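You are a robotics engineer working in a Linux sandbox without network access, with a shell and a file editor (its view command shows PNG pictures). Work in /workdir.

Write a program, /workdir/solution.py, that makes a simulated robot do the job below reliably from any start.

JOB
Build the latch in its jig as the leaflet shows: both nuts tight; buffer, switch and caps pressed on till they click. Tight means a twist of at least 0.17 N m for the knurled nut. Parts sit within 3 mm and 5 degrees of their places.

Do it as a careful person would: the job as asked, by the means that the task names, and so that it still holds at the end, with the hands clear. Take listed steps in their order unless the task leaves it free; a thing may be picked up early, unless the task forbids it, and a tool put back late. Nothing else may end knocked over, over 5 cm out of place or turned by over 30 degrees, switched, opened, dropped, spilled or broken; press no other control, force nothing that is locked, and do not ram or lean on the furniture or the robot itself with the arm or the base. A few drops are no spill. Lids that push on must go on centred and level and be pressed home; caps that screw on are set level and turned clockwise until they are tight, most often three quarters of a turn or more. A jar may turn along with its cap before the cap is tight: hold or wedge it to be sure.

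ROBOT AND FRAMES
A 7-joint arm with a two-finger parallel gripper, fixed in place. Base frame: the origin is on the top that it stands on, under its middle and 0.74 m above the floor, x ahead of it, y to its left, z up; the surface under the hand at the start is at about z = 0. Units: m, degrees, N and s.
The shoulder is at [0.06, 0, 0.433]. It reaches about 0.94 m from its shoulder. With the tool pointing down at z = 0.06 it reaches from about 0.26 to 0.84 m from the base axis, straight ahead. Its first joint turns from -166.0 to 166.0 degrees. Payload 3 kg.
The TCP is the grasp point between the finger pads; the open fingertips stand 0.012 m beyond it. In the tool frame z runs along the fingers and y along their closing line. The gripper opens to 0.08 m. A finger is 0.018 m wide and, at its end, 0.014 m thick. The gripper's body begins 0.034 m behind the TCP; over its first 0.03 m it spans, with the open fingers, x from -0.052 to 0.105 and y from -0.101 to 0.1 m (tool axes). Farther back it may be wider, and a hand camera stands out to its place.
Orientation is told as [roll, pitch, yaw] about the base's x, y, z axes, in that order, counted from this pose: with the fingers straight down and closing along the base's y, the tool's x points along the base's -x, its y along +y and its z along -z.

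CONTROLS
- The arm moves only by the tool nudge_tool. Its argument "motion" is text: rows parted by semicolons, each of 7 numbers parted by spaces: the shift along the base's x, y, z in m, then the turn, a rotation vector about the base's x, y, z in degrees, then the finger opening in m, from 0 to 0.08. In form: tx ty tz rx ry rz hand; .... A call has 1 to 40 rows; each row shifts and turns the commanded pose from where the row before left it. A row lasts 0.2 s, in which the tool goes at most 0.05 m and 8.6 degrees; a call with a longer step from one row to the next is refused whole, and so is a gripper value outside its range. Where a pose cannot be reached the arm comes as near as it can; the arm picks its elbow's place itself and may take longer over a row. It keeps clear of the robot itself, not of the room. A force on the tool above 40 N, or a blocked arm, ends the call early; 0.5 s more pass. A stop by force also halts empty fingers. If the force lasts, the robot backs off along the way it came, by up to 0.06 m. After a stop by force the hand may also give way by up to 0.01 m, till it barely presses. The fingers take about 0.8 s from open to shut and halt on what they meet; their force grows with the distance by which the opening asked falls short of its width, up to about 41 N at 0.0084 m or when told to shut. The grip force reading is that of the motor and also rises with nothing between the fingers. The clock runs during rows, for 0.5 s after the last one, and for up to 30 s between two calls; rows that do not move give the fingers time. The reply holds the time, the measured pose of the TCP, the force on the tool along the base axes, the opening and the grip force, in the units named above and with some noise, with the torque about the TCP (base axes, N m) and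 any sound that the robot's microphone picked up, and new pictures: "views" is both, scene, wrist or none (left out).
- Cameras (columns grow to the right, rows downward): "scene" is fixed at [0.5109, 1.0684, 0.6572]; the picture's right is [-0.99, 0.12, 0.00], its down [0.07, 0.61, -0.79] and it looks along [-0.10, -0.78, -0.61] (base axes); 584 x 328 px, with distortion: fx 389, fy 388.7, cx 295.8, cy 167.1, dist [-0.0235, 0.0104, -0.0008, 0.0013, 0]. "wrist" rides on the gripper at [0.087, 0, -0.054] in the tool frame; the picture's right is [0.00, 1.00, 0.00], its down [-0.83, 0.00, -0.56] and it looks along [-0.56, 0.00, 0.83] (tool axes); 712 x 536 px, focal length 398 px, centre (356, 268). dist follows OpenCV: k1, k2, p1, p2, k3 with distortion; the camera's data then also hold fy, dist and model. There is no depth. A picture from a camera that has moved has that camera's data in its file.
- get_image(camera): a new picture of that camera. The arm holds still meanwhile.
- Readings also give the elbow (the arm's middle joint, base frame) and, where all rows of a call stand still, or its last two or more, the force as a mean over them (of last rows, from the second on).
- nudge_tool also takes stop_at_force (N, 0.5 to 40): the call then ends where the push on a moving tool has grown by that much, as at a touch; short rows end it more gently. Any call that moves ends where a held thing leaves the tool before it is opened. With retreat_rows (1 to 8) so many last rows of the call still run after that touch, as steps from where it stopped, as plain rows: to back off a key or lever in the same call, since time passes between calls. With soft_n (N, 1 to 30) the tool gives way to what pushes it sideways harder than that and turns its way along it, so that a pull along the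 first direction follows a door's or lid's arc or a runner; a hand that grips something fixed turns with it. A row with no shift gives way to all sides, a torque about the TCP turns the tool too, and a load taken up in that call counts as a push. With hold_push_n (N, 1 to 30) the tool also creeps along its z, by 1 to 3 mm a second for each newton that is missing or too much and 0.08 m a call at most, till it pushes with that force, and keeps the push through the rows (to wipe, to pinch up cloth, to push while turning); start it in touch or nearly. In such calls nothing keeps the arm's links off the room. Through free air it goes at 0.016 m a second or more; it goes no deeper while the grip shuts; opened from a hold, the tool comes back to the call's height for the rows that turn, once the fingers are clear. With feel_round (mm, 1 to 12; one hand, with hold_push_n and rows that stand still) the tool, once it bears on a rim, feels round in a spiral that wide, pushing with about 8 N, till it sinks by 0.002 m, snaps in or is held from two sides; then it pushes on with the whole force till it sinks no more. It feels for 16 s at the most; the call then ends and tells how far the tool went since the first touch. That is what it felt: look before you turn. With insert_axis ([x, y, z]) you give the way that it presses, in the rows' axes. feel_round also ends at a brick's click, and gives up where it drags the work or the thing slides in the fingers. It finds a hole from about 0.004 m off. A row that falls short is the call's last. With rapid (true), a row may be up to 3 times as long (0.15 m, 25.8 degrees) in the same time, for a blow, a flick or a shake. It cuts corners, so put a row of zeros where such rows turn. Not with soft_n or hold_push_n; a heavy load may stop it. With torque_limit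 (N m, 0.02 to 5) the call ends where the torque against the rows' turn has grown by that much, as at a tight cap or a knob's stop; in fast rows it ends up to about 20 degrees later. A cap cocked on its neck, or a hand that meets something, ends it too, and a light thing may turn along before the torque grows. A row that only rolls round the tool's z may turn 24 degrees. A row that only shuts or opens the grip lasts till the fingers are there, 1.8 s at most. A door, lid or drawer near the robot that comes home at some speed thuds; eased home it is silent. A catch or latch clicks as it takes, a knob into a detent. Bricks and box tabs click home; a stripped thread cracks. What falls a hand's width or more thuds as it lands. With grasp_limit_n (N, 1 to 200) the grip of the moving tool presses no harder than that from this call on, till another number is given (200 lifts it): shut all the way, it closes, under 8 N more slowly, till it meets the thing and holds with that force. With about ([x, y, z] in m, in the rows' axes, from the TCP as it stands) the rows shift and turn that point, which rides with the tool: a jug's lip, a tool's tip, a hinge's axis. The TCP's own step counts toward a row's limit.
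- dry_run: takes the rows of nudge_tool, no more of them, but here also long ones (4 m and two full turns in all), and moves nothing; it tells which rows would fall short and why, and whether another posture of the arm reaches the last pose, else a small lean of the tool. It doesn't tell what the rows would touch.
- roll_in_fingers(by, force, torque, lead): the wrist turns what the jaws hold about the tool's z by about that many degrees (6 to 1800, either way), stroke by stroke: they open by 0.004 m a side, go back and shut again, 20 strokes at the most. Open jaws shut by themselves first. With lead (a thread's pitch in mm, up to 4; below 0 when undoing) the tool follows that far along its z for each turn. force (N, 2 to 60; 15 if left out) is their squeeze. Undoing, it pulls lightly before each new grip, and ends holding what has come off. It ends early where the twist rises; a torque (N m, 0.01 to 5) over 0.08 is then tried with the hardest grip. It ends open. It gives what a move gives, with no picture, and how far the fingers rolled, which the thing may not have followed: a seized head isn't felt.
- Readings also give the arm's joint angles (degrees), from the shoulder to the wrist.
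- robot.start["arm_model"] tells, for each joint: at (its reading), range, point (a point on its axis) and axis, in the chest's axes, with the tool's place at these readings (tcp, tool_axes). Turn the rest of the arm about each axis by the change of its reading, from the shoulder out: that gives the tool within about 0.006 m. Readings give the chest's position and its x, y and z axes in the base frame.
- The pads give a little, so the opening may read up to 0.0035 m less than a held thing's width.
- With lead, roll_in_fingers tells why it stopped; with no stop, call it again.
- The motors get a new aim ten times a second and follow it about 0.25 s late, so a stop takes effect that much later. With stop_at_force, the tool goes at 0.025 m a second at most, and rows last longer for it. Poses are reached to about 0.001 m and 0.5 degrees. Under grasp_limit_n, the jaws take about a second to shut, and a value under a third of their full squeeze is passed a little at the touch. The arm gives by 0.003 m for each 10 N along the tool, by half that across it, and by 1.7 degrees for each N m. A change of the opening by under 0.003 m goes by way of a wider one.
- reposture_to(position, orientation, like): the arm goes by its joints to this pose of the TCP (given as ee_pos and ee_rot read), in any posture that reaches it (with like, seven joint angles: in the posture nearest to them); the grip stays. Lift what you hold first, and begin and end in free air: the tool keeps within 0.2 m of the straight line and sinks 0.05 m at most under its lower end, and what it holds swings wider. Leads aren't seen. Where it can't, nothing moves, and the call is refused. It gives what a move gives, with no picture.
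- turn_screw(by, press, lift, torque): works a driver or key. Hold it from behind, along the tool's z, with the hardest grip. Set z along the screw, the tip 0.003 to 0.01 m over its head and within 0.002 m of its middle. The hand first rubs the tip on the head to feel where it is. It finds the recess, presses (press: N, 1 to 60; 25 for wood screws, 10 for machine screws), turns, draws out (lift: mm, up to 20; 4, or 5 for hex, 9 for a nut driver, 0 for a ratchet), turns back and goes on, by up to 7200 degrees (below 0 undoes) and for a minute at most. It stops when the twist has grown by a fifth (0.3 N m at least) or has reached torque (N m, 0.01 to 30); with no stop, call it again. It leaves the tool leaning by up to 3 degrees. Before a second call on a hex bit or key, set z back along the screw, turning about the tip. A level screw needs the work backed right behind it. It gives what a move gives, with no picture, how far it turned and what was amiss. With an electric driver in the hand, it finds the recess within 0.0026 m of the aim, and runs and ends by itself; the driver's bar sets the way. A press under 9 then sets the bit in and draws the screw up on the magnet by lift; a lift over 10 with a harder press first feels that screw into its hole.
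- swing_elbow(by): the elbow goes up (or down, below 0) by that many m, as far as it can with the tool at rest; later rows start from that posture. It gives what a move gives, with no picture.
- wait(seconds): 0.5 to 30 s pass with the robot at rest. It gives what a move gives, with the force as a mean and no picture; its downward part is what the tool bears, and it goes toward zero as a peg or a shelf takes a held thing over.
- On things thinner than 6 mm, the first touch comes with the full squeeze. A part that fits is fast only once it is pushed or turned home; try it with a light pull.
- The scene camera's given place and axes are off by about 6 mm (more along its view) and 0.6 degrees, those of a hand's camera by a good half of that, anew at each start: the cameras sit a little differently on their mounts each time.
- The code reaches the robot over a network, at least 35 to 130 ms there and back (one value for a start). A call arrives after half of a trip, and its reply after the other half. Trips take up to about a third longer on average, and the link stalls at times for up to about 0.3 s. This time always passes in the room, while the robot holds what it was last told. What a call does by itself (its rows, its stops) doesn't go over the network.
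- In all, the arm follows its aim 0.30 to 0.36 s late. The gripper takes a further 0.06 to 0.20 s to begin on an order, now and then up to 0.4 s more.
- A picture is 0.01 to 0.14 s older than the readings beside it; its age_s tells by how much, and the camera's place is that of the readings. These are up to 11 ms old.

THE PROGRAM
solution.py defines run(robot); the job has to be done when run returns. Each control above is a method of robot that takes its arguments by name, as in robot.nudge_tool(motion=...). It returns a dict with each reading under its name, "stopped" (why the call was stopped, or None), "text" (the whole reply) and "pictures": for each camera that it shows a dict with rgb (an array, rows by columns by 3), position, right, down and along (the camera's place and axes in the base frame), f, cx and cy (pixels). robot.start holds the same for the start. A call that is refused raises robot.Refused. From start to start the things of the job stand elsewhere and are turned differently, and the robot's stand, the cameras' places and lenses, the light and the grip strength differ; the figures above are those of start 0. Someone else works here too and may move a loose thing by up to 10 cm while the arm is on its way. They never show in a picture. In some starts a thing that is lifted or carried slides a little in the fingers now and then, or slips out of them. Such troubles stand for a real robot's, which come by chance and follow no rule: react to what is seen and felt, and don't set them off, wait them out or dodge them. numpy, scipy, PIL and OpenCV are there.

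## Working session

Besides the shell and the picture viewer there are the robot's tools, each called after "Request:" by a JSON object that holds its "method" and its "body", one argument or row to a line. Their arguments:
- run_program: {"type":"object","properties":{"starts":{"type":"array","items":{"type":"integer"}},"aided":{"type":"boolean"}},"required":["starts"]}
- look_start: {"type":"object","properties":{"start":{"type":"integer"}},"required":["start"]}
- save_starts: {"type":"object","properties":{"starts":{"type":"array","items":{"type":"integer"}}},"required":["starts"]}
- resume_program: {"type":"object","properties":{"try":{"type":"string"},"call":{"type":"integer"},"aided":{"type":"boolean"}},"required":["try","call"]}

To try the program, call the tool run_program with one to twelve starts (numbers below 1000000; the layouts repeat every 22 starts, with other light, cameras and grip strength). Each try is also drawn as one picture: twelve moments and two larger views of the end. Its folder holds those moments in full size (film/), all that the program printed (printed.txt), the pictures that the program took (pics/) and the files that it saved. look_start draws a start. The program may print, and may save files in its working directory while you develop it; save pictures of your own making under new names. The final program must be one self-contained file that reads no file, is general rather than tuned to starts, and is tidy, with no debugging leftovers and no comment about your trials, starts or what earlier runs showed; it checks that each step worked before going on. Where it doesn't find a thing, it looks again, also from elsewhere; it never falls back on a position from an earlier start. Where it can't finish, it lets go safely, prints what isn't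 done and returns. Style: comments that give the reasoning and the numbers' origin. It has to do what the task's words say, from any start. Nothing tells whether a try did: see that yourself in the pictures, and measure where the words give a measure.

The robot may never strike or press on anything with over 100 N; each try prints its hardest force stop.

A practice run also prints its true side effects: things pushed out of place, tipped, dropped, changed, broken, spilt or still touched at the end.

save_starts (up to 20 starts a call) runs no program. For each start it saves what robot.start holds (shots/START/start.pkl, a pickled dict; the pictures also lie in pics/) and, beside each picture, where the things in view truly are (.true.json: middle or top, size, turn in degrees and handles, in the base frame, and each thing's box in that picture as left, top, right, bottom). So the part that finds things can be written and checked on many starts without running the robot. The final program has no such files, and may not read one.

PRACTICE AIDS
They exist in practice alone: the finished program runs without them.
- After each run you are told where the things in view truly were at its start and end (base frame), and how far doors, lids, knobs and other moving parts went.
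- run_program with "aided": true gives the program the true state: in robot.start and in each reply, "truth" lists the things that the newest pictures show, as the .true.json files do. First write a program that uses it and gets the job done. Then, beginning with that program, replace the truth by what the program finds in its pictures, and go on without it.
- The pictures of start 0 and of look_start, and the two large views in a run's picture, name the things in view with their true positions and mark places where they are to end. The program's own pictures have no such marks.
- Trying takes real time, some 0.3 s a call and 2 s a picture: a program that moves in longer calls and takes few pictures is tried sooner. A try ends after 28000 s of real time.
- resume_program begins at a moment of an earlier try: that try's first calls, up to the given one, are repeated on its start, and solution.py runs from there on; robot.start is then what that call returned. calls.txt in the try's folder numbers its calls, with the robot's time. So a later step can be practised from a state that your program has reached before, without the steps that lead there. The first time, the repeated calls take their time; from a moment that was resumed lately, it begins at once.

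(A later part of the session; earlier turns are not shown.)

```bash
cd /workdir; cat src/a_geom.py src/b_shape.py src/c_kit.py
```

```text
import itertools
import math

import cv2
import numpy as np
from scipy.spatial.transform import Rotation

# Lengths are millimetres and angles degrees throughout; only the calls to the robot use metres.
# A pose is a 4 x 4 matrix.


def pose(x=0.0, y=0.0, z=0.0, yaw=0.0):
    c, s = math.cos(math.radians(yaw)), math.sin(math.radians(yaw))
    return np.array([[c, -s, 0, x], [s, c, 0, y], [0, 0, 1, z], [0, 0, 0, 1.0]])


def screw(shift=(0, 0, 0), turn=(0, 0, 0)):
    """The pose with this origin and this rotation vector."""
    T = np.eye(4)
    T[:3, :3] = cv2.Rodrigues(np.radians(np.asarray(turn, float)))[0]
    T[:3, 3] = shift
    return T


def inv(T):
    U = np.eye(4)
    U[:3, :3] = T[:3, :3].T
    U[:3, 3] = -T[:3, :3].T @ T[:3, 3]
    return U


def apply(T, points):
    return np.asarray(points, float) @ T[:3, :3].T + T[:3, 3]


def shifted(T, x=0.0, y=0.0, z=0.0):
    return pose(x, y, z) @ T


def turn_between(A, B):
    """Rotation vector, in the outer frame's axes, that turns pose A into pose B."""
    return Rotation.from_matrix(B[:3, :3] @ A[:3, :3].T).as_rotvec(degrees=True)


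def yaw_of(T):
    return math.degrees(math.atan2(T[1, 0] - T[0, 1], T[0, 0] + T[1, 1]))


def lean_of(T):
    return math.degrees(math.acos(np.clip(T[2, 2], -1, 1)))


def wrap(angle, period=360.0):
    return (angle + period / 2) % period - period / 2


def unit(v):
    v = np.asarray(v, float)
    return v / (np.linalg.norm(v, axis=-1, keepdims=True) + 1e-12)


def heading(angle):
    return np.array([math.cos(math.radians(angle)), math.sin(math.radians(angle)), 0.0])


def arc(x, y, r, start, end, n):
    a = np.radians(np.linspace(start, end, n))
    return list(zip(x + r * np.cos(a), y + r * np.sin(a)))


def hole(x, y, r):
    return arc(x, y, r, 360, 15, 24)


def rectangle(x0, y0, x1, y1):
    return [(x0, y0), (x1, y0), (x1, y1), (x0, y1)]
# ---------------------------------------------------------------------------------------------
# Shapes
# ---------------------------------------------------------------------------------------------

def edge_rows(points, tangent, normal_a, normal_b):
    """Edge samples: place, direction and the normals of the two faces that meet there."""
    return np.hstack([np.broadcast_to(np.asarray(v, float), points.shape)
                      for v in (points, tangent, normal_a, normal_b)])


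class Prism:
    """An outline (counter-clockwise) with holes (clockwise), drawn up from z0 to z1."""

    def __init__(self, z0, z1, *loops):
        self.z0, self.z1 = z0, z1
        self.loops = [np.array(loop, float) for loop in loops]

    def edges(self, step):
        rows = []
        for loop in self.loops:
            sides = np.roll(loop, -1, 0) - loop
            along = np.c_[unit(sides), np.zeros(len(loop))]
            out = np.cross(along, (0, 0, 1))
            for i, (corner, side) in enumerate(zip(loop, sides)):
                n = max(1, round(np.linalg.norm(side) / step))
                xy = corner + side * (np.arange(n)[:, None] + 0.5) / n
                rows.append(edge_rows(np.c_[xy, np.full(n, self.z1)], along[i], (0, 0, 1), out[i]))
                rows.append(edge_rows(np.c_[xy, np.full(n, self.z0)], along[i], (0, 0, -1), out[i]))
                z = np.arange(self.z0 + step, self.z1 - step / 2, step)
                if len(z) and along[i - 1] @ out[i] > 0:
                    rows.append(edge_rows(np.c_[np.tile(corner, (len(z), 1)), z], (0, 0, 1), out[i - 1], out[i]))
        return np.vstack(rows)

    def faces(self):
        """Lists of loops that together cover the solid in any picture."""
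        tops = [np.c_[loop, np.full(len(loop), self.z1)] for loop in self.loops]
        faces = [tops]
        for top in tops:
            foot = top - (0, 0, self.z1 - self.z0)
            faces += [[quad] for quad in np.stack([top, np.roll(top, 1, 0), np.roll(foot, 1, 0), foot], 1)]
        return faces

    def height(self, x, y):
        inside = np.zeros(x.shape, bool)
        for loop in self.loops:
            for (ax, ay), (bx, by) in zip(loop, np.roll(loop, -1, 0)):
                if ay != by:
                    inside ^= ((ay > y) != (by > y)) & (x < ax + (y - ay) * (bx - ax) / (by - ay))
        return inside * self.z1


class Turned:
    """A profile of (radius, z), from the foot's rim upward and then inward, spun about a vertical axis."""

    def __init__(self, x, y, *profile):
        self.centre = np.array([x, y, 0.0])
        self.profile = np.array(profile, float)

    def ring(self, n, phase=0.0):
        a = (np.arange(n) + phase) * 2 * np.pi / n
        return np.c_[np.cos(a), np.sin(a), np.zeros(n)]

    def edges(self, step):
        up = np.array([0, 0, 1.0])
        runs = unit(np.diff(self.profile, axis=0))
        normals = [(0, -1)] + [(dz, -dr) for dr, dz in runs] + [(0, -1)]
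        rows = []
        for (r, z), a, b in zip(self.profile, normals, normals[1:]):
            if r > 0:
                out = self.ring(max(12, round(2 * np.pi * r / step)))
                rows.append(edge_rows(self.centre + r * out + z * up, np.cross(up, out),
                                      a[0] * out + a[1] * up, b[0] * out + b[1] * up))
        out, before, after = self.ring(36), self.ring(36, -0.5), self.ring(36, 0.5)
        for (r0, z0), (r1, z1), (dr, dz) in zip(self.profile, self.profile[1:], runs):
            n = int((z1 - z0) / step)
            for s in (np.arange(n) + 0.5) / max(n, 1):
                rows.append(edge_rows(self.centre + (r0 + s * (r1 - r0)) * out + (z0 + s * (z1 - z0)) * up,
                                      dr * out + dz * up, dz * before - dr * up, dz * after - dr * up))
        return np.vstack(rows)

    def faces(self):
        rings = [self.centre + r * self.ring(16) + (0, 0, z) for r, z in self.profile]
        return [[quad] for a, b in zip(rings, rings[1:])
                for quad in np.stack([a, np.roll(a, 1, 0), np.roll(b, 1, 0), b], 1)]

    def height(self, x, y):
        r = np.hypot(x - self.centre[0], y - self.centre[1])
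        top = np.zeros(r.shape)
        for (r0, z0), (r1, z1) in zip(self.profile, self.profile[1:]):
            if r1 < r0:
                top = np.maximum(top, ((r <= r0) & (r >= r1)) * (z0 + (r - r0) * (z1 - z0) / (r1 - r0)))
        return top


class Shape:
    """A rigid thing with its foot at z = 0: edges to fit, faces to draw, a height map to hide and hit things."""
    CELL = 0.25

    def __init__(self, *solids, step=1.0, marks=(), creases=True):
        self.solids = solids
        rows = np.vstack([solid.edges(step) for solid in solids + tuple(marks)])
        self.points, self.tangent, self.normal_a, self.normal_b = np.hsplit(rows, 4)
        self.sharp = ((self.normal_a * self.normal_b).sum(1) < 0.75) & creases
        self.low, self.high = self.points.min(0), self.points.max(0)
        self.middle = (self.low + self.high) / 2
        self.radius = np.linalg.norm((self.points - self.middle)[:, :2], axis=1).max()
        self.corner = self.low[:2] - 1
        x, y = np.meshgrid(*[np.arange(a, b + 1, self.CELL) for a, b in zip(self.corner, self.high)])
        self.top = np.max([solid.height(x, y) for solid in solids], axis=0).astype(np.float32)
        self.area = (self.top > 0).sum() * self.CELL ** 2
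        # Points on the edges and the tops, to keep the hand away from.
        tops = np.dstack([x, y, self.top])[::16, ::16].reshape(-1, 3)
        skin = np.vstack([self.points, tops[tops[:, 2] > 0]])
        self.skin = skin[np.unique(np.rint(skin / (1, 1, 3)), axis=0, return_index=True)[1]]
        faces = [face for solid in solids for face in solid.faces()]
        self.vertices = np.vstack([loop for face in faces for loop in face])
        ends = iter(np.cumsum([len(loop) for face in faces for loop in face]))
        self.faces = [[slice(end - len(loop), end) for loop, end in zip(face, ends)] for face in faces]

    def contains(self, points):
        ij = np.rint((points[..., :2] - self.corner) / self.CELL).astype(int)
        i = np.clip(ij[..., 0], 0, self.top.shape[1] - 1)
        j = np.clip(ij[..., 1], 0, self.top.shape[0] - 1)
        return (points[..., 2] > 0) & (points[..., 2] < self.top[j, i])

    def hides(self, points, eye):
        """Which of these points (own frame) the shape hides from the eye."""
        way = unit(eye - points)
        way[np.abs(way) < 1e-6] = 1e-6
        a, b = (self.low - points) / way, (self.high - points) / way
        enter, leave = np.maximum(np.minimum(a, b).max(1), 0), np.maximum(a, b).min(1)
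        hidden = np.zeros(len(points), bool)
        k = np.flatnonzero(leave > enter)
        if len(k):
            t = enter[k, None] + (leave - enter)[k, None] * np.linspace(0, 1, 40)
            hidden[k] = self.contains(points[k, None] + way[k, None] * t[..., None]).any(1)
        return hidden

    def seen_edges(self, eye):
        """Indices of the edge samples that show from the eye (own frame), and which are outlines."""
        sight = eye - self.points
        a, b = (self.normal_a * sight).sum(1) > 0, (self.normal_b * sight).sum(1) > 0
        k = np.flatnonzero((a != b) | (a & self.sharp))
        # Lift the samples off the surface so that the height map's cells do not hide them.
        lifted = self.points[k] + 0.45 * unit(self.normal_a[k] + self.normal_b[k]) + 0.3 * unit(sight[k])
        k = k[~self.hides(lifted, eye)]
        return k, (a != b)[k]
# ---------------------------------------------------------------------------------------------
# The kit. Sizes are measured from calibrated close views of the parts, to about 0.2 mm.
# The jig's frame is the leaflet's "from above" picture: x to the right, y away from the label,
# origin on the bench under the jig's middle. A part's own frame is parallel to it when assembled.
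# ---------------------------------------------------------------------------------------------

DECK = 20.0                                    # top of the jig
SHEET = 2.5                                    # thickness of both plates and of the lever
DOWELS = [(-45, 19), (57, 15)]                 # locate the back plate on the jig
STRIKER = (-4, -12)
STUDS = [(-61, 9), (60, -13)]
PIVOTS = [(-28, 2), (30, 6)]
BUFFER_PIN = (-4, 17)
SWITCH_PINS = [(-62, -17), (-50, -17)]
PAWL_PIN = (-13, -16)                          # from the pawl's pivot
LEVER_ANGLE = 50.9                             # the line from the pawl's pin through its pivot
LABEL = (-45, -50.15, 45, -37.15)


def pin(x, y, r, z0, z1, chamfer):
    return Turned(x, y, (r, z0), (r, z1 - chamfer), (r - chamfer, z1), (0, z1))


def tube(r, bore, height):
    return Turned(0, 0, (r, 0), (r, height), (bore, height), (bore, 0))


def along_lever(points):
    return [tuple(p[:2]) for p in apply(pose(yaw=LEVER_ANGLE), [(x, y, 0) for x, y in points])]


PLATE = (arc(66.8, -22.8, 6, -90, 0, 4) + arc(66.8, 22.8, 6, 0, 90, 4) + arc(-66.8, 22.8, 6, 90, 180, 4)
         + arc(-66.8, -22.8, 6, 180, 270, 4) + [(-15.8, -28.8), (-10.8, -20.8)] + arc(*STRIKER, 6.8, 180, 0, 9)
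         + [(2.8, -20.8), (7.8, -28.8)])
CLAW = [(-13.5, -0.2), (-11.6, -9.1), (-2.9, -18.6), (6.3, -25.8), (16.2, -28.8), (35.9, -28.6), (37.7, -25.9),
        (37.9, -20.2), (22.1, -20.2), (18.9, -18.1), (17.5, -13.8), (18.7, -9.9), (21.7, -7.7), (33.0, -7.2),
        (34.6, -5.2), (32.0, 0.8), (17.9, 5.8), (8.8, 11.9), (0.0, 13.8), (-8.8, 9.7)]
PAWL = arc(0, 0, 11.75, 0, 160, 10) + [(-18.1, -13.3), (-26.7, -13.3), (-26.9, -16.6), (-21.9, -21.8),
                                       (-11.2, -21.7), (8.9, -8.1), (15.9, -9.7), (17.7, -4.0)]
LEVER = along_lever(arc(-20.6, 0, 6.2, 98, 262, 9) + arc(0, 0, 9.2, 262, 273, 2)
                    + arc(40.1, 0, 6.9, 273, 447, 9) + arc(0, 0, 9.2, 87, 98, 2))

# The jig's edges are rounded, so only its outlines count, and those lie 0.3 mm inside the block.
JIG = Shape(Prism(0.3, DECK - 0.3, rectangle(-104.5, -51.55, 104.5, 51.55)), pin(*STRIKER, 4.95, DECK, 37, 1.7),
            *[pin(*p, 3.95, DECK, 29, 1.7) for p in DOWELS],
            marks=[Prism(DECK + 0.35, DECK + 0.4, rectangle(*LABEL))], step=1.5, creases=False)

# The leaflet is an A3 card (420 mm wide) that leans back on a prop; its frame lies in the middle
# of its lower edge, with y towards the prop.
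LEAFLET_WIDTH, LEAFLET_HEIGHT, LEAFLET_LEAN, LEAFLET_DEPTH = 420.0, 268.0, 25.0, 195.0


class Grip:
    """Where the pads take a part, in its own frame."""

    def __init__(self, x, y, angle, width, tip, early=0.0):
        self.place = np.array([x, y, 0.0])
        self.angle = angle       # of the closing line; None on something round
        self.width = width
        self.tip = tip           # height of the fingertips over the part's foot
        self.early = early       # how far above its seat the part is let go


class Kind:
    def __init__(self, name, count, colour, period, shape, grips, spare_grips=(), dark=None):
        self.name, self.count, self.colour, self.shape = name, count, colour, shape
        self.dark = dark                       # tells the two plates apart, which share an outline
        self.period = period                   # degrees after which it looks the same; 0 if round
        self.grips = list(grips)               # leave room for the fingers in the latch
        self.spare_grips = list(spare_grips)   # only for moving it to a better spot on the bench


BACK = Kind("back plate", 1, "grey", 360, Shape(
    Prism(0, SHEET, PLATE, *[hole(*p, 4.75) for p in DOWELS]), Prism(SHEET, 20.5, rectangle(-35.7, 26.3, 45.6, 28.8)),
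    *[pin(*p, 2.9, SHEET, 37.2, 1.0) for p in STUDS],
    pin(*PIVOTS[0], 2.95, SHEET, 34.3, 1.2), pin(*PIVOTS[1], 2.95, SHEET, 37.2, 1.2),
    *[pin(*p, 2.4, SHEET, 10.3, 0.6) for p in SWITCH_PINS + [BUFFER_PIN]], step=1.3),
    [Grip(12, 27.55, 90, SHEET, 4)],
    [Grip(*p, None, 6, 15) for p in PIVOTS], dark=True)
SWITCH = Kind("sensor switch", 1, "blue", 180, Shape(Prism(0, 15.7, rectangle(-11.8, -6.3, 11.8, 6.3)), step=0.7),
              [Grip(0, 0, 0, 24, 4), Grip(0, 0, 90, 12.6, 4)])
BUFFER = Kind("rubber buffer", 1, "red", 0,
              Shape(Turned(0, 0, (6.95, 0), (6.95, 12.5), (5.45, 15), (0, 15)), step=0.7), [Grip(0, 0, None, 14, 3)])
BUSH = Kind("flanged bush", 2, "brass", 0, Shape(
    Turned(0, 0, (9.9, 0), (9.9, 1.4), (6.45, 1.4), (6.45, 18.5), (5.6, 19.4), (3.3, 19.4), (3.3, 0)), step=0.7),
    [Grip(0, 0, None, 13, 7)])
# Only the claw's long diagonal leaves room for the fingers, and one of them then stands over a dowel:
# the claw is let go just above its seat, by when it is well on its bush and round the striker.
FORK = Kind("forked claw", 1, "grey", 360, Shape(Prism(0, 8.8, CLAW, hole(0, 0, 7.05))),
            [Grip(13.7, -9.2, 141, 58.8, 3, early=3)], [Grip(13, -10, 65, 34.6, 2), Grip(10.6, -3, 174, 48.4, 2)])
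CATCH = Kind("pawl", 1, "brass", 360, Shape(Prism(0, 8.8, PAWL, hole(0, 0, 7.05)), pin(*PAWL_PIN, 2.45, 8.8, 27, 1.1)),
             [Grip(*PAWL_PIN, None, 5, 11)])
SPRING = Kind("coil spring", 2, "brass", 0, Shape(tube(9.45, 7.1, 8.4), step=0.7), [Grip(0, 0, None, 19, 1.5)])
SLEEVE = Kind("spacer sleeve", 2, "grey", 0, Shape(tube(7, 3.3, 19.3), step=0.7), [Grip(0, 0, None, 14, 7)])
COVER = Kind("cover plate", 1, "grey", 360, Shape(
    Prism(0, SHEET, PLATE, *[hole(*p, 3.95) for p in STUDS + PIVOTS], hole(*np.add(PIVOTS[1], PAWL_PIN), 5.85)),
    Prism(SHEET, 20.5, rectangle(-22, 26.5, 17.8, 28.8)), step=1.3),
    [Grip(-2, 27.65, 90, SHEET, 4)], [Grip(-2, 27.65, 0, 40, 4)], dark=False)
NUT = Kind("knurled nut", 2, "grey", 0, Shape(
    Turned(0, 0, (8, 0), (8, 5), (12, 5), (12, 14.8), (3.5, 14.8), (3.5, 0)), step=0.8),
    [Grip(0, 0, None, 24.5, 4)])
RELEASE = Kind("release lever", 1, "red", 360, Shape(
    Prism(0, SHEET, LEVER, hole(0, 0, 3.85), hole(*PAWL_PIN, 3.4)),
    Prism(SHEET, 20.5, along_lever(rectangle(29.6, -1.3, 44.4, 1.3)))),
    [Grip(*along_lever([(37, 0)])[0], LEVER_ANGLE + 90, SHEET, 4)],
    [Grip(*along_lever([(37, 0)])[0], LEVER_ANGLE, 15, 4)])
CAP = Kind("push cap", 2, "orange", 0,
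           Shape(Turned(0, 0, (7.95, 0), (7.95, 11.4), (5.9, 14.4), (0, 14.4)), step=0.7), [Grip(0, 0, None, 16, 3)])
KINDS = [BACK, SWITCH, BUFFER, BUSH, FORK, CATCH, SPRING, SLEEVE, COVER, NUT, RELEASE, CAP]
```

```bash
cd /workdir; cat src/d_hand.py src/e_view.py src/f_find.py
```

```text
# ---------------------------------------------------------------------------------------------
# The hand, as boxes in the tool frame (z along the fingers). The fingers and the first 30 mm of
# the body follow the data sheet; the rest is measured from scene pictures.
# ---------------------------------------------------------------------------------------------

FINGERTIP = 12.0          # how far the fingertips stand beyond the TCP
WIDEST = 80.0
DOWN = np.diag([-1.0, 1.0, -1.0, 1.0])      # the tool at roll, pitch and yaw 0
BODY = [((-22, -101, -60), (22, 101, -34)), ((-28, -101, -113), (28, 101, -60)),
        ((-52, -18, -83), (-28, 18, -44)),                                  # electronics box
        ((74, -15, -86), (110, 15, -47)), ((28, -12, -104), (84, 12, -68)),     # camera and its arm
        ((-48, -48, -260), (48, 48, -113)), ((-25, -94, -155), (25, 0, -113))]  # flange and guiding grip


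def finger_boxes(opening):
    w = opening / 2
    return np.array([((-9, w, -8.5), (9, w + 14.5, FINGERTIP)), ((-9, -w - 14.5, -8.5), (9, -w, FINGERTIP)),
                     ((-10.5, w + 8, -34), (10.5, w + 27, -8.5)), ((-10.5, -w - 27, -34), (10.5, -w - 8, -8.5))])


def hand_boxes(opening):
    return np.vstack([finger_boxes(opening), BODY])


def corners_of(box):
    return np.array([(x, y, z) for x in box[:, 0] for y in box[:, 1] for z in box[:, 2]])


def behind_boxes(points, eye, boxes):
    """Which points any of these boxes (same frame) hides from the eye."""
    way = eye - points
    way[np.abs(way) < 1e-6] = 1e-6
    t = (boxes[:, :, None] - points) / way
    return (np.maximum(t.min(1).max(2), 0) < np.minimum(t.max(1).min(2), 1)).any(0)
# ---------------------------------------------------------------------------------------------
# Pictures
# ---------------------------------------------------------------------------------------------

# Colours as (log R/G, log B/G) less the green bench's, which takes out the light and the camera's
# cast. They are the medians of the kit's parts under many lights; black counts as grey.
PALETTE = [("bench", 0.0, 0.0), ("grey", 0.19, 0.16), ("grey", 0.26, 0.05), ("brass", 0.31, -0.35),
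           ("brass", 0.40, -0.75), ("orange", 0.90, -0.60), ("red", 1.0, 0.03), ("blue", -0.19, 0.62)]


def camera_pose(picture):
    T = np.eye(4)
    T[:3, :3] = Rotation.from_matrix(np.array([picture[k] for k in ("right", "down", "along")]).T).as_matrix()
    T[:3, 3] = np.asarray(picture["position"]) * 1000
    return T


class Thing:
    """A part at a pose, with how well it matched the picture (0 to 1) and how closely it was seen (pixels a mm)."""

    def __init__(self, kind, at, score=1.0, detail=0.0):
        self.kind, self.at, self.score, self.detail = kind, at, score, detail

    @property
    def middle(self):
        return apply(self.at, self.kind.shape.middle)

    @property
    def trust(self):
        return self.score * min(self.detail, 2.0) ** 0.5

    @property
    def certain(self):
        return self.score > 0.62 and self.detail > 0.85

    def overlaps(self, other):
        small, large = sorted((self, other), key=lambda thing: thing.kind.shape.radius)
        local = apply(inv(large.at), small.middle)
        return np.linalg.norm((large.kind.shape.skin - local)[:, :2], axis=1).min() < 6

    def matches(self, other):
        """Whether this is the same place, within the error of a distant view."""
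        turn = wrap(yaw_of(inv(self.at) @ other.at), self.kind.period) if self.kind.period else 0
        return np.linalg.norm(self.middle - other.middle) < 4 and abs(turn) < 6


class View:
    """A picture and the pinhole camera that took it; for the wrist camera also the hand's pose and opening."""

    def __init__(self, picture, camera, tool=None, opening=WIDEST):
        self.camera, self.tool, self.opening = camera, tool, opening
        self.f, self.centre = picture["f"], np.array([picture["cx"], picture["cy"]])
        self.rgb = np.ascontiguousarray(picture["rgb"])
        if picture.get("dist") is not None:
            pinhole = np.array([[self.f, 0, self.centre[0]], [0, self.f, self.centre[1]], [0, 0, 1]])
            lens = pinhole.copy()
            lens[1, 1] = picture.get("fy", self.f)
            self.rgb = cv2.undistort(self.rgb, lens, np.asarray(picture["dist"], float), None, pinhole)
        self.size = np.array(self.rgb.shape[1::-1])
        self.smooth = cv2.GaussianBlur(self.rgb.astype(np.float32), (0, 0), 0.7)
        self.blind = np.zeros(self.rgb.shape[:2], np.uint8)      # pixels that say nothing about the bench
        if tool is not None:
            for box in finger_boxes(opening):
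                self.mask(apply(tool, corners_of(box + [[-1.5], [1.5]])))
        self.colours, self.light = {}, None

    @property
    def eye(self):
        return self.camera[:3, 3]

    def project(self, points):
        local = apply(inv(self.camera), points)
        return local[..., :2] / np.maximum(local[..., 2:], 5) * self.f + self.centre

    def scale(self, point):
        """Pixels to the millimetre at this point."""
        return self.f / max((point - self.eye) @ self.camera[:3, 2], 5)

    def inside(self, pixels, border=3):
        return ((pixels > border) & (pixels < self.size - 1 - border)).all(-1)

    def on_level(self, pixels, z):
        """Where these pixels' rays meet the level z."""
        pixels = np.asarray(pixels, float)
        ray = np.concatenate([(pixels - self.centre) / self.f, np.ones_like(pixels[..., :1])], -1)
        ray = ray @ self.camera[:3, :3].T
        return self.eye + ray * (z - self.eye[2]) / np.minimum(ray[..., 2:], -0.02)

    def sample(self, image, pixels, mode=cv2.INTER_LINEAR):
        return cv2.remap(image, pixels.astype(np.float32), None, mode, borderMode=cv2.BORDER_REPLICATE)

    def mask(self, corners):
        """Blinds the view where the convex body with these corners shows."""
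        local = apply(inv(self.camera), corners)
        front, back = local[local[:, 2] > 10], local[local[:, 2] <= 10]
        cuts = [a + (b - a) * (a[2] - 10) / (a[2] - b[2]) for a in front for b in back]
        if len(front):
            pixels = self.project(apply(self.camera, np.vstack([front] + cuts)))
            cv2.fillConvexPoly(self.blind, cv2.convexHull(np.rint(pixels).astype(np.int32)), 1)

    def silhouette(self, shape, at, corner=(0, 0), size=None, zoom=1.0):
        """The pixels that a thing covers, in a window of the picture (by default the whole)."""
        pixels = (self.project(apply(at, shape.vertices)) - corner + 0.5) * zoom - 0.5
        pixels = np.rint(np.clip(pixels, -1e4, 1e4) * 8).astype(np.int32)
        image = np.zeros(tuple(self.size if size is None else size)[::-1], np.uint8)
        for face in shape.faces:
            cv2.fillPoly(image, [pixels[loop] for loop in face], 1, cv2.LINE_8, 3)
        return image

    def sort_colours(self, bench=None):
        """Sorts the pixels into the palette's colours. Returns the bench's colour, which is taken
        from the picture itself unless that shows too little of it."""
        logs = np.log(cv2.GaussianBlur(self.smooth, (0, 0), 0.5) + 4)
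        tint = np.dstack([logs[..., 0] - logs[..., 1], logs[..., 2] - logs[..., 1], logs.mean(2)])
        green = tint[::3, ::3][self.blind[::3, ::3] == 0]
        if bench is None:
            green = green[(green[:, :2].sum(1) < -0.2) & (green[:, 0] < -0.04) & (green[:, 0] > -0.5)]
        else:
            green = green[np.linalg.norm(green[:, :2] - bench[:2], axis=1) < 0.1]
        if len(green) > 2000 or bench is None:
            bench = np.median(green, axis=0) if len(green) else np.zeros(3)
        tint -= bench.astype(np.float32)
        nearest = np.argmin([(tint[..., 0] - u) ** 2 + (tint[..., 1] - v) ** 2 for _, u, v in PALETTE], axis=0)
        for name in {name for name, _, _ in PALETTE}:
            self.colours[name] = np.isin(nearest, [i for i, entry in enumerate(PALETTE) if entry[0] == name])
        self.light = tint[..., 2]
        return bench

    def edges_of(self, shape, at, screens):
        """Points and directions of the thing's edges that show, and which of them are outlines."""
        k, outline = shape.seen_edges(apply(inv(at), self.eye))
        points = apply(at, shape.points[k])
        seen = self.inside(self.project(points))
        if self.tool is not None:
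            back = inv(self.tool)
            seen &= ~behind_boxes(apply(back, points), apply(back, self.eye), finger_boxes(self.opening))
        for other_shape, other_at in screens:
            back = inv(other_at)
            seen[seen] = ~other_shape.hides(apply(back, points[seen] + 0.8 * unit(self.eye - points[seen])),
                                            apply(back, self.eye))
        return k[seen], outline[seen]

    def edge_offsets(self, pixels, normals, reach):
        """Distance along each normal to the steepest change of colour within reach, and its steepness."""
        steps = np.arange(-reach - 1, reach + 1.01, 0.5)
        profile = self.sample(self.smooth, pixels[:, None] + normals[:, None] * steps[:, None])
        slope, steps = np.linalg.norm(profile[:, 2:] - profile[:, :-2], axis=2), steps[1:-1]
        k = np.argmax((slope * np.exp(-0.5 * (steps / reach) ** 2))[:, 1:-1], axis=1) + 1
        a, b, c = (slope[np.arange(len(k)), k + d] for d in (-1, 0, 1))
        return steps[k] + 0.5 * np.clip(0.5 * (a - c) / np.minimum(a - 2 * b + c, -1e-6), -1, 1), b


class Fit:
    """Moves a shape until its edges lie on the edges in the views (robust Gauss-Newton).

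    slack is how far it may be expected to shift (mm) and turn (degrees) along the axes of `frame`;
    with mount_slack the camera's place on the hand is estimated along with it. Afterwards `at` is
    the pose and `support` the share of the visible outline that has an edge within a pixel."""
    STEEP = 5.0       # grey levels a pixel: above the cameras' grain

    def __init__(self, views, shape, at, slack, frame=None, reaches=(6, 4, 2.5, 2, 2), screens=(), mount_slack=None):
        frame = pose(*apply(at, shape.middle)) if frame is None else frame
        local, cameras = inv(frame) @ at, [view.camera for view in views]
        prior = 1 / np.square(np.r_[slack, [0] * 6 if mount_slack is None else mount_slack] + 1e-4)
        state = np.zeros(12)
        self.at, self.mount, self.support, self.count = at, np.eye(4), 0.0, 0
        for reach in reaches:
            found = [self.measure(view, shape, frame, state, reach, screens) for view in views]
            slopes, offsets, steep, outline = (np.concatenate(column) for column in zip(*found))
            if steep.sum() < 8:
                self.support = 0.0
                return
            self.support, self.count = np.mean((steep & (np.abs(offsets) < 1))[outline]), outline.sum()
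            slopes, offsets, step = slopes[steep], offsets[steep], np.zeros(12)
            for _ in range(4):
                # Neighbouring samples share their errors, hence the low weight of each.
                weight = 0.5 / (1 + ((offsets - slopes @ step) / max(0.4, reach / 3)) ** 2)
                step = np.linalg.solve(slopes.T @ (slopes * weight[:, None]) + np.diag(prior),
                                       slopes.T @ (offsets * weight) - prior * state)
            state += step
            self.at = frame @ screw(state[:3], state[3:6]) @ local
            self.mount = screw(state[6:9], state[9:])
            for view, camera in zip(views, cameras):
                view.camera = camera @ self.mount

    def measure(self, view, shape, frame, state, reach, screens):
        k, outline = view.edges_of(shape, self.at, screens)
        if not len(k):
            return np.zeros((0, 12)), np.zeros(0), np.zeros(0, bool), np.zeros(0, bool)
        points = apply(self.at, shape.points[k])
        pixels = view.project(points)
        along = unit(view.project(points + 0.1 * shape.tangent[k] @ self.at[:3, :3].T) - pixels)
        normals = along[:, ::-1] * (1, -1)
        offsets, steepness = view.edge_offsets(pixels, normals, reach)
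        seen = apply(inv(view.camera), points)
        gain = np.c_[normals, -(normals * seen[:, :2]).sum(1) / seen[:, 2]] * view.f / seen[:, 2:]
        framed = gain @ view.camera[:3, :3].T @ frame[:3, :3]
        lever = apply(inv(frame), points) - state[:3]
        slopes = np.hstack([framed, np.radians(np.cross(lever, framed)), -gain, -np.radians(np.cross(seen, gain))])
        return slopes, offsets, steepness > self.STEEP, outline
# ---------------------------------------------------------------------------------------------
# Finding things
# ---------------------------------------------------------------------------------------------

FLAT = (10, 10, 0, 0, 0, 20)        # slack of a thing that stands on the bench
RIM = 3.0                           # width of the band round a silhouette that should be of another colour


def window(image, corner, size):
    shift = np.array([[1, 0, -corner[0]], [0, 1, -corner[1]]], float)
    return cv2.warpAffine(image.astype(np.float32), shift, tuple(int(n) for n in size), flags=cv2.INTER_NEAREST)


def rim_of(body, width):
    return cv2.dilate(body, cv2.getStructuringElement(cv2.MORPH_ELLIPSE, (2 * width + 1,) * 2)) - body


def agreement(view, shape, at, colour):
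    """The share of a thing's silhouette that has this colour less the share of the rim round it that
    has it too, not counting blind pixels; and the share of the silhouette that is in sight."""
    width = max(2, round(RIM * view.scale(apply(at, shape.middle))))
    pixels = np.clip(view.project(apply(at, shape.vertices)), -view.size, 2 * view.size)
    corner = np.floor(pixels.min(0)).astype(int) - width - 1
    size = np.ceil(pixels.max(0)).astype(int) + width + 2 - corner
    body = view.silhouette(shape, at, corner, size)
    seen, colour = window(1 - view.blind, corner, size), window(colour, corner, size)
    inner, outer = body * seen, rim_of(body, width) * seen
    return ((colour * inner).sum() / max(inner.sum(), 1) - (colour * outer).sum() / max(outer.sum(), 1),
            inner.sum() / max(body.sum(), 1))


def share_of(view, thing, colour):
    """The share of a thing's silhouette that has this colour, and the share that is in sight."""
    if not view.inside(view.project(thing.middle)) or view.scale(thing.middle) < 0.7:
        return 0.0, 0.0
    body = view.silhouette(thing.kind.shape, thing.at)
    seen = body > view.blind
    return (colour[seen].mean() if seen.any() else 0.0), seen.sum() / max(body.sum(), 1)


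def find_jig(view):
    """The jig by its yellow label, or None. The label tells which side is the front."""
    best, best_score = None, 0.5
    _, labels = cv2.connectedComponents(view.colours["brass"].astype(np.uint8))
    for i in np.flatnonzero(np.bincount(labels.ravel())[1:] > 20) + 1:
        points = view.on_level(np.argwhere(labels == i)[:, ::-1], DECK)[:, :2]
        middle = points.mean(0)
        spread, axes = np.linalg.eigh(np.cov(points.T))
        width, length = np.sqrt(12 * np.abs(spread))
        if not (60 < length < 120 and width < 35 and 250 < np.linalg.norm(middle) < 850):
            continue
        for way in (axes[:, 1], -axes[:, 1]):
            at = pose(*middle, 0, math.degrees(math.atan2(way[1], way[0]))) @ pose(0, -(LABEL[1] + LABEL[3]) / 2)
            scale = view.scale(at[:3, 3])
            at = Fit([view], JIG, at, FLAT, reaches=[max(2, round(r * scale)) for r in (10, 8, 5, 3, 2, 1)]).at
            score = agreement(view, JIG, at, view.colours["grey"] | view.colours["brass"])[0]
            if score > best_score:
                best, best_score = at, score
    return best


def find_leaflet(view, jig):
    """The leaflet behind the jig, or None: in a plan of the bench its lower edge is a line as long
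    as the card, with pale paper behind it and bench before it and beyond its ends."""
    cell, half = 2.0, int(LEAFLET_WIDTH / 4)
    x, y = np.meshgrid(np.arange(-500, 500, cell), np.arange(60, 400, cell))
    paper = (view.light > 0.15) & ~view.colours["bench"]
    contrast = (paper.astype(np.float32) - view.colours["bench"]) * (view.blind == 0)
    pattern = -np.ones((6, 2 * half + 24), np.float32)
    pattern[3:, 12:-12] = 1
    best, best_score = None, 0.55
    for yaw in np.arange(-24, 24.1, 1.0):
        frame = jig @ pose(yaw=yaw)
        pixels = view.project(apply(frame, np.dstack([x, y, 0 * x])))
        plan = view.sample(contrast, pixels) * view.inside(pixels)
        _, score, _, (i, j) = cv2.minMaxLoc(cv2.matchTemplate(plan.astype(np.float32), pattern, cv2.TM_CCORR))
        if score / pattern.size > best_score:
            best, best_score = frame @ pose(x[j, i] + (half + 11.5) * cell, y[j, i] + 2.5 * cell), score / pattern.size
    return best


def settle(view, kind, at, coarse=2.5):
    """Fits a thing that stands within about `coarse` mm of this pose, and scores it by colour and edges."""
    scale = view.scale(apply(at, kind.shape.middle))
    reaches = [max(1.5, round(r * scale)) for r in (coarse, 0.7 * coarse, 0.4 * coarse, 0.5, 0.5)]
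    fit = Fit([view], kind.shape, at, FLAT[:5] + (FLAT[5] if kind.period else 0,), reaches=reaches)
    colour, in_sight = agreement(view, kind.shape, fit.at, view.colours[kind.colour])
    if in_sight < 0.5:
        return Thing(kind, fit.at, 0.0)
    score = (2 * colour + fit.support) / 3
    if kind.dark is not None:
        # Glare may lighten most of the black plate, but its darkest fifth stays far below the bench.
        light = view.light[view.silhouette(kind.shape, fit.at) > view.blind]
        score -= 0.15 * (len(light) == 0 or (np.percentile(light, 20) < -0.35) != kind.dark)
    return Thing(kind, fit.at, score, scale * in_sight ** 2)


def match_silhouette(view, kind, blob, corner, size):
    """Poses at which a kind's silhouette covers this blob well and leaves a rim free round it."""
    shape = kind.shape
    place = view.on_level(corner + size / 2, shape.middle[2])
    scale = view.scale(place)
    zoom = min(1.0, 22 / (shape.radius * scale))
    half = np.full(2, round((math.hypot(shape.radius, shape.middle[2]) * 1.3 + RIM) * scale))
    spare = half + 2
    seen, colour = (cv2.resize(window(image, corner - spare, size + 2 * spare), None, fx=zoom, fy=zoom,
                               interpolation=cv2.INTER_AREA) for image in (1 - view.blind, blob))
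    origin = view.project(place) - half
    best = []
    for yaw in np.arange(0, max(kind.period, 1), 7.5):
        at = pose(*place[:2], 0, yaw) @ pose(*-shape.middle[:2])
        body = view.silhouette(shape, at, origin, np.rint(2 * half * zoom).astype(int), zoom)
        rim = rim_of(body, max(1, round(RIM * scale * zoom)))
        # A blind pixel counts as half a match.
        weights = body / np.float32(body.sum() + 1) - rim / np.float32(rim.sum() + 1)
        scores = cv2.matchTemplate(colour + 0.5 * (1 - seen), weights.astype(np.float32), cv2.TM_CCORR)
        for _ in range(1 if kind.period else 2):
            _, score, _, peak = cv2.minMaxLoc(scores)
            middle = view.on_level(corner - spare + np.array(peak) / zoom + half, shape.middle[2])
            best.append((score, shifted(at, *(middle - place))))
            cv2.circle(scores, peak, round(1.4 * shape.radius * scale * zoom), -1, -1)
    best.sort(key=lambda entry: -entry[0])
    # The runner-up is tried as well: for a plate, that is the one turned about the other way.
    other = [entry for entry in best[1:] if not kind.period or abs(wrap(yaw_of(inv(best[0][1]) @ entry[1]), kind.period)) > 40]
    return [at for score, at in best[:1] + other[:1] if score > 0.3]


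def find_things(view, kinds):
    """The things of these kinds that stand on the open bench in a view."""
    candidates = []
    for colour in sorted({kind.colour for kind in kinds}):
        mask = cv2.morphologyEx((view.colours[colour] & (view.blind == 0)).astype(np.uint8), cv2.MORPH_OPEN, np.ones((2, 2)))
        count, _, boxes, middles = cv2.connectedComponentsWithStats(cv2.dilate(mask, np.ones((3, 3))))
        for i in range(1, count):
            scale = view.scale(view.on_level(middles[i], 5))
            extent, area = np.linalg.norm(boxes[i, 2:4]) / scale, boxes[i, 4] / scale ** 2
            for kind in kinds:
                if (kind.colour == colour and scale > 0.7 and extent > 1.2 * kind.shape.radius
                        and area > 0.3 * kind.shape.area):
                    candidates += [settle(view, kind, at) for at in
                                   match_silhouette(view, kind, view.colours[colour] & (view.blind == 0), boxes[i, :2], boxes[i, 2:4])]
    found, taken = [], np.zeros_like(view.blind)
    # Where two explanations overlap the better wins, and the larger if they are about as good.
    for thing in sorted(candidates, key=lambda thing: -thing.score - 0.002 * thing.kind.shape.radius):
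        body = view.silhouette(thing.kind.shape, thing.at)
        if thing.score > 0.5 and (body & taken).sum() < 0.4 * body.sum():
            found.append(thing)
            taken |= body
    return found
```

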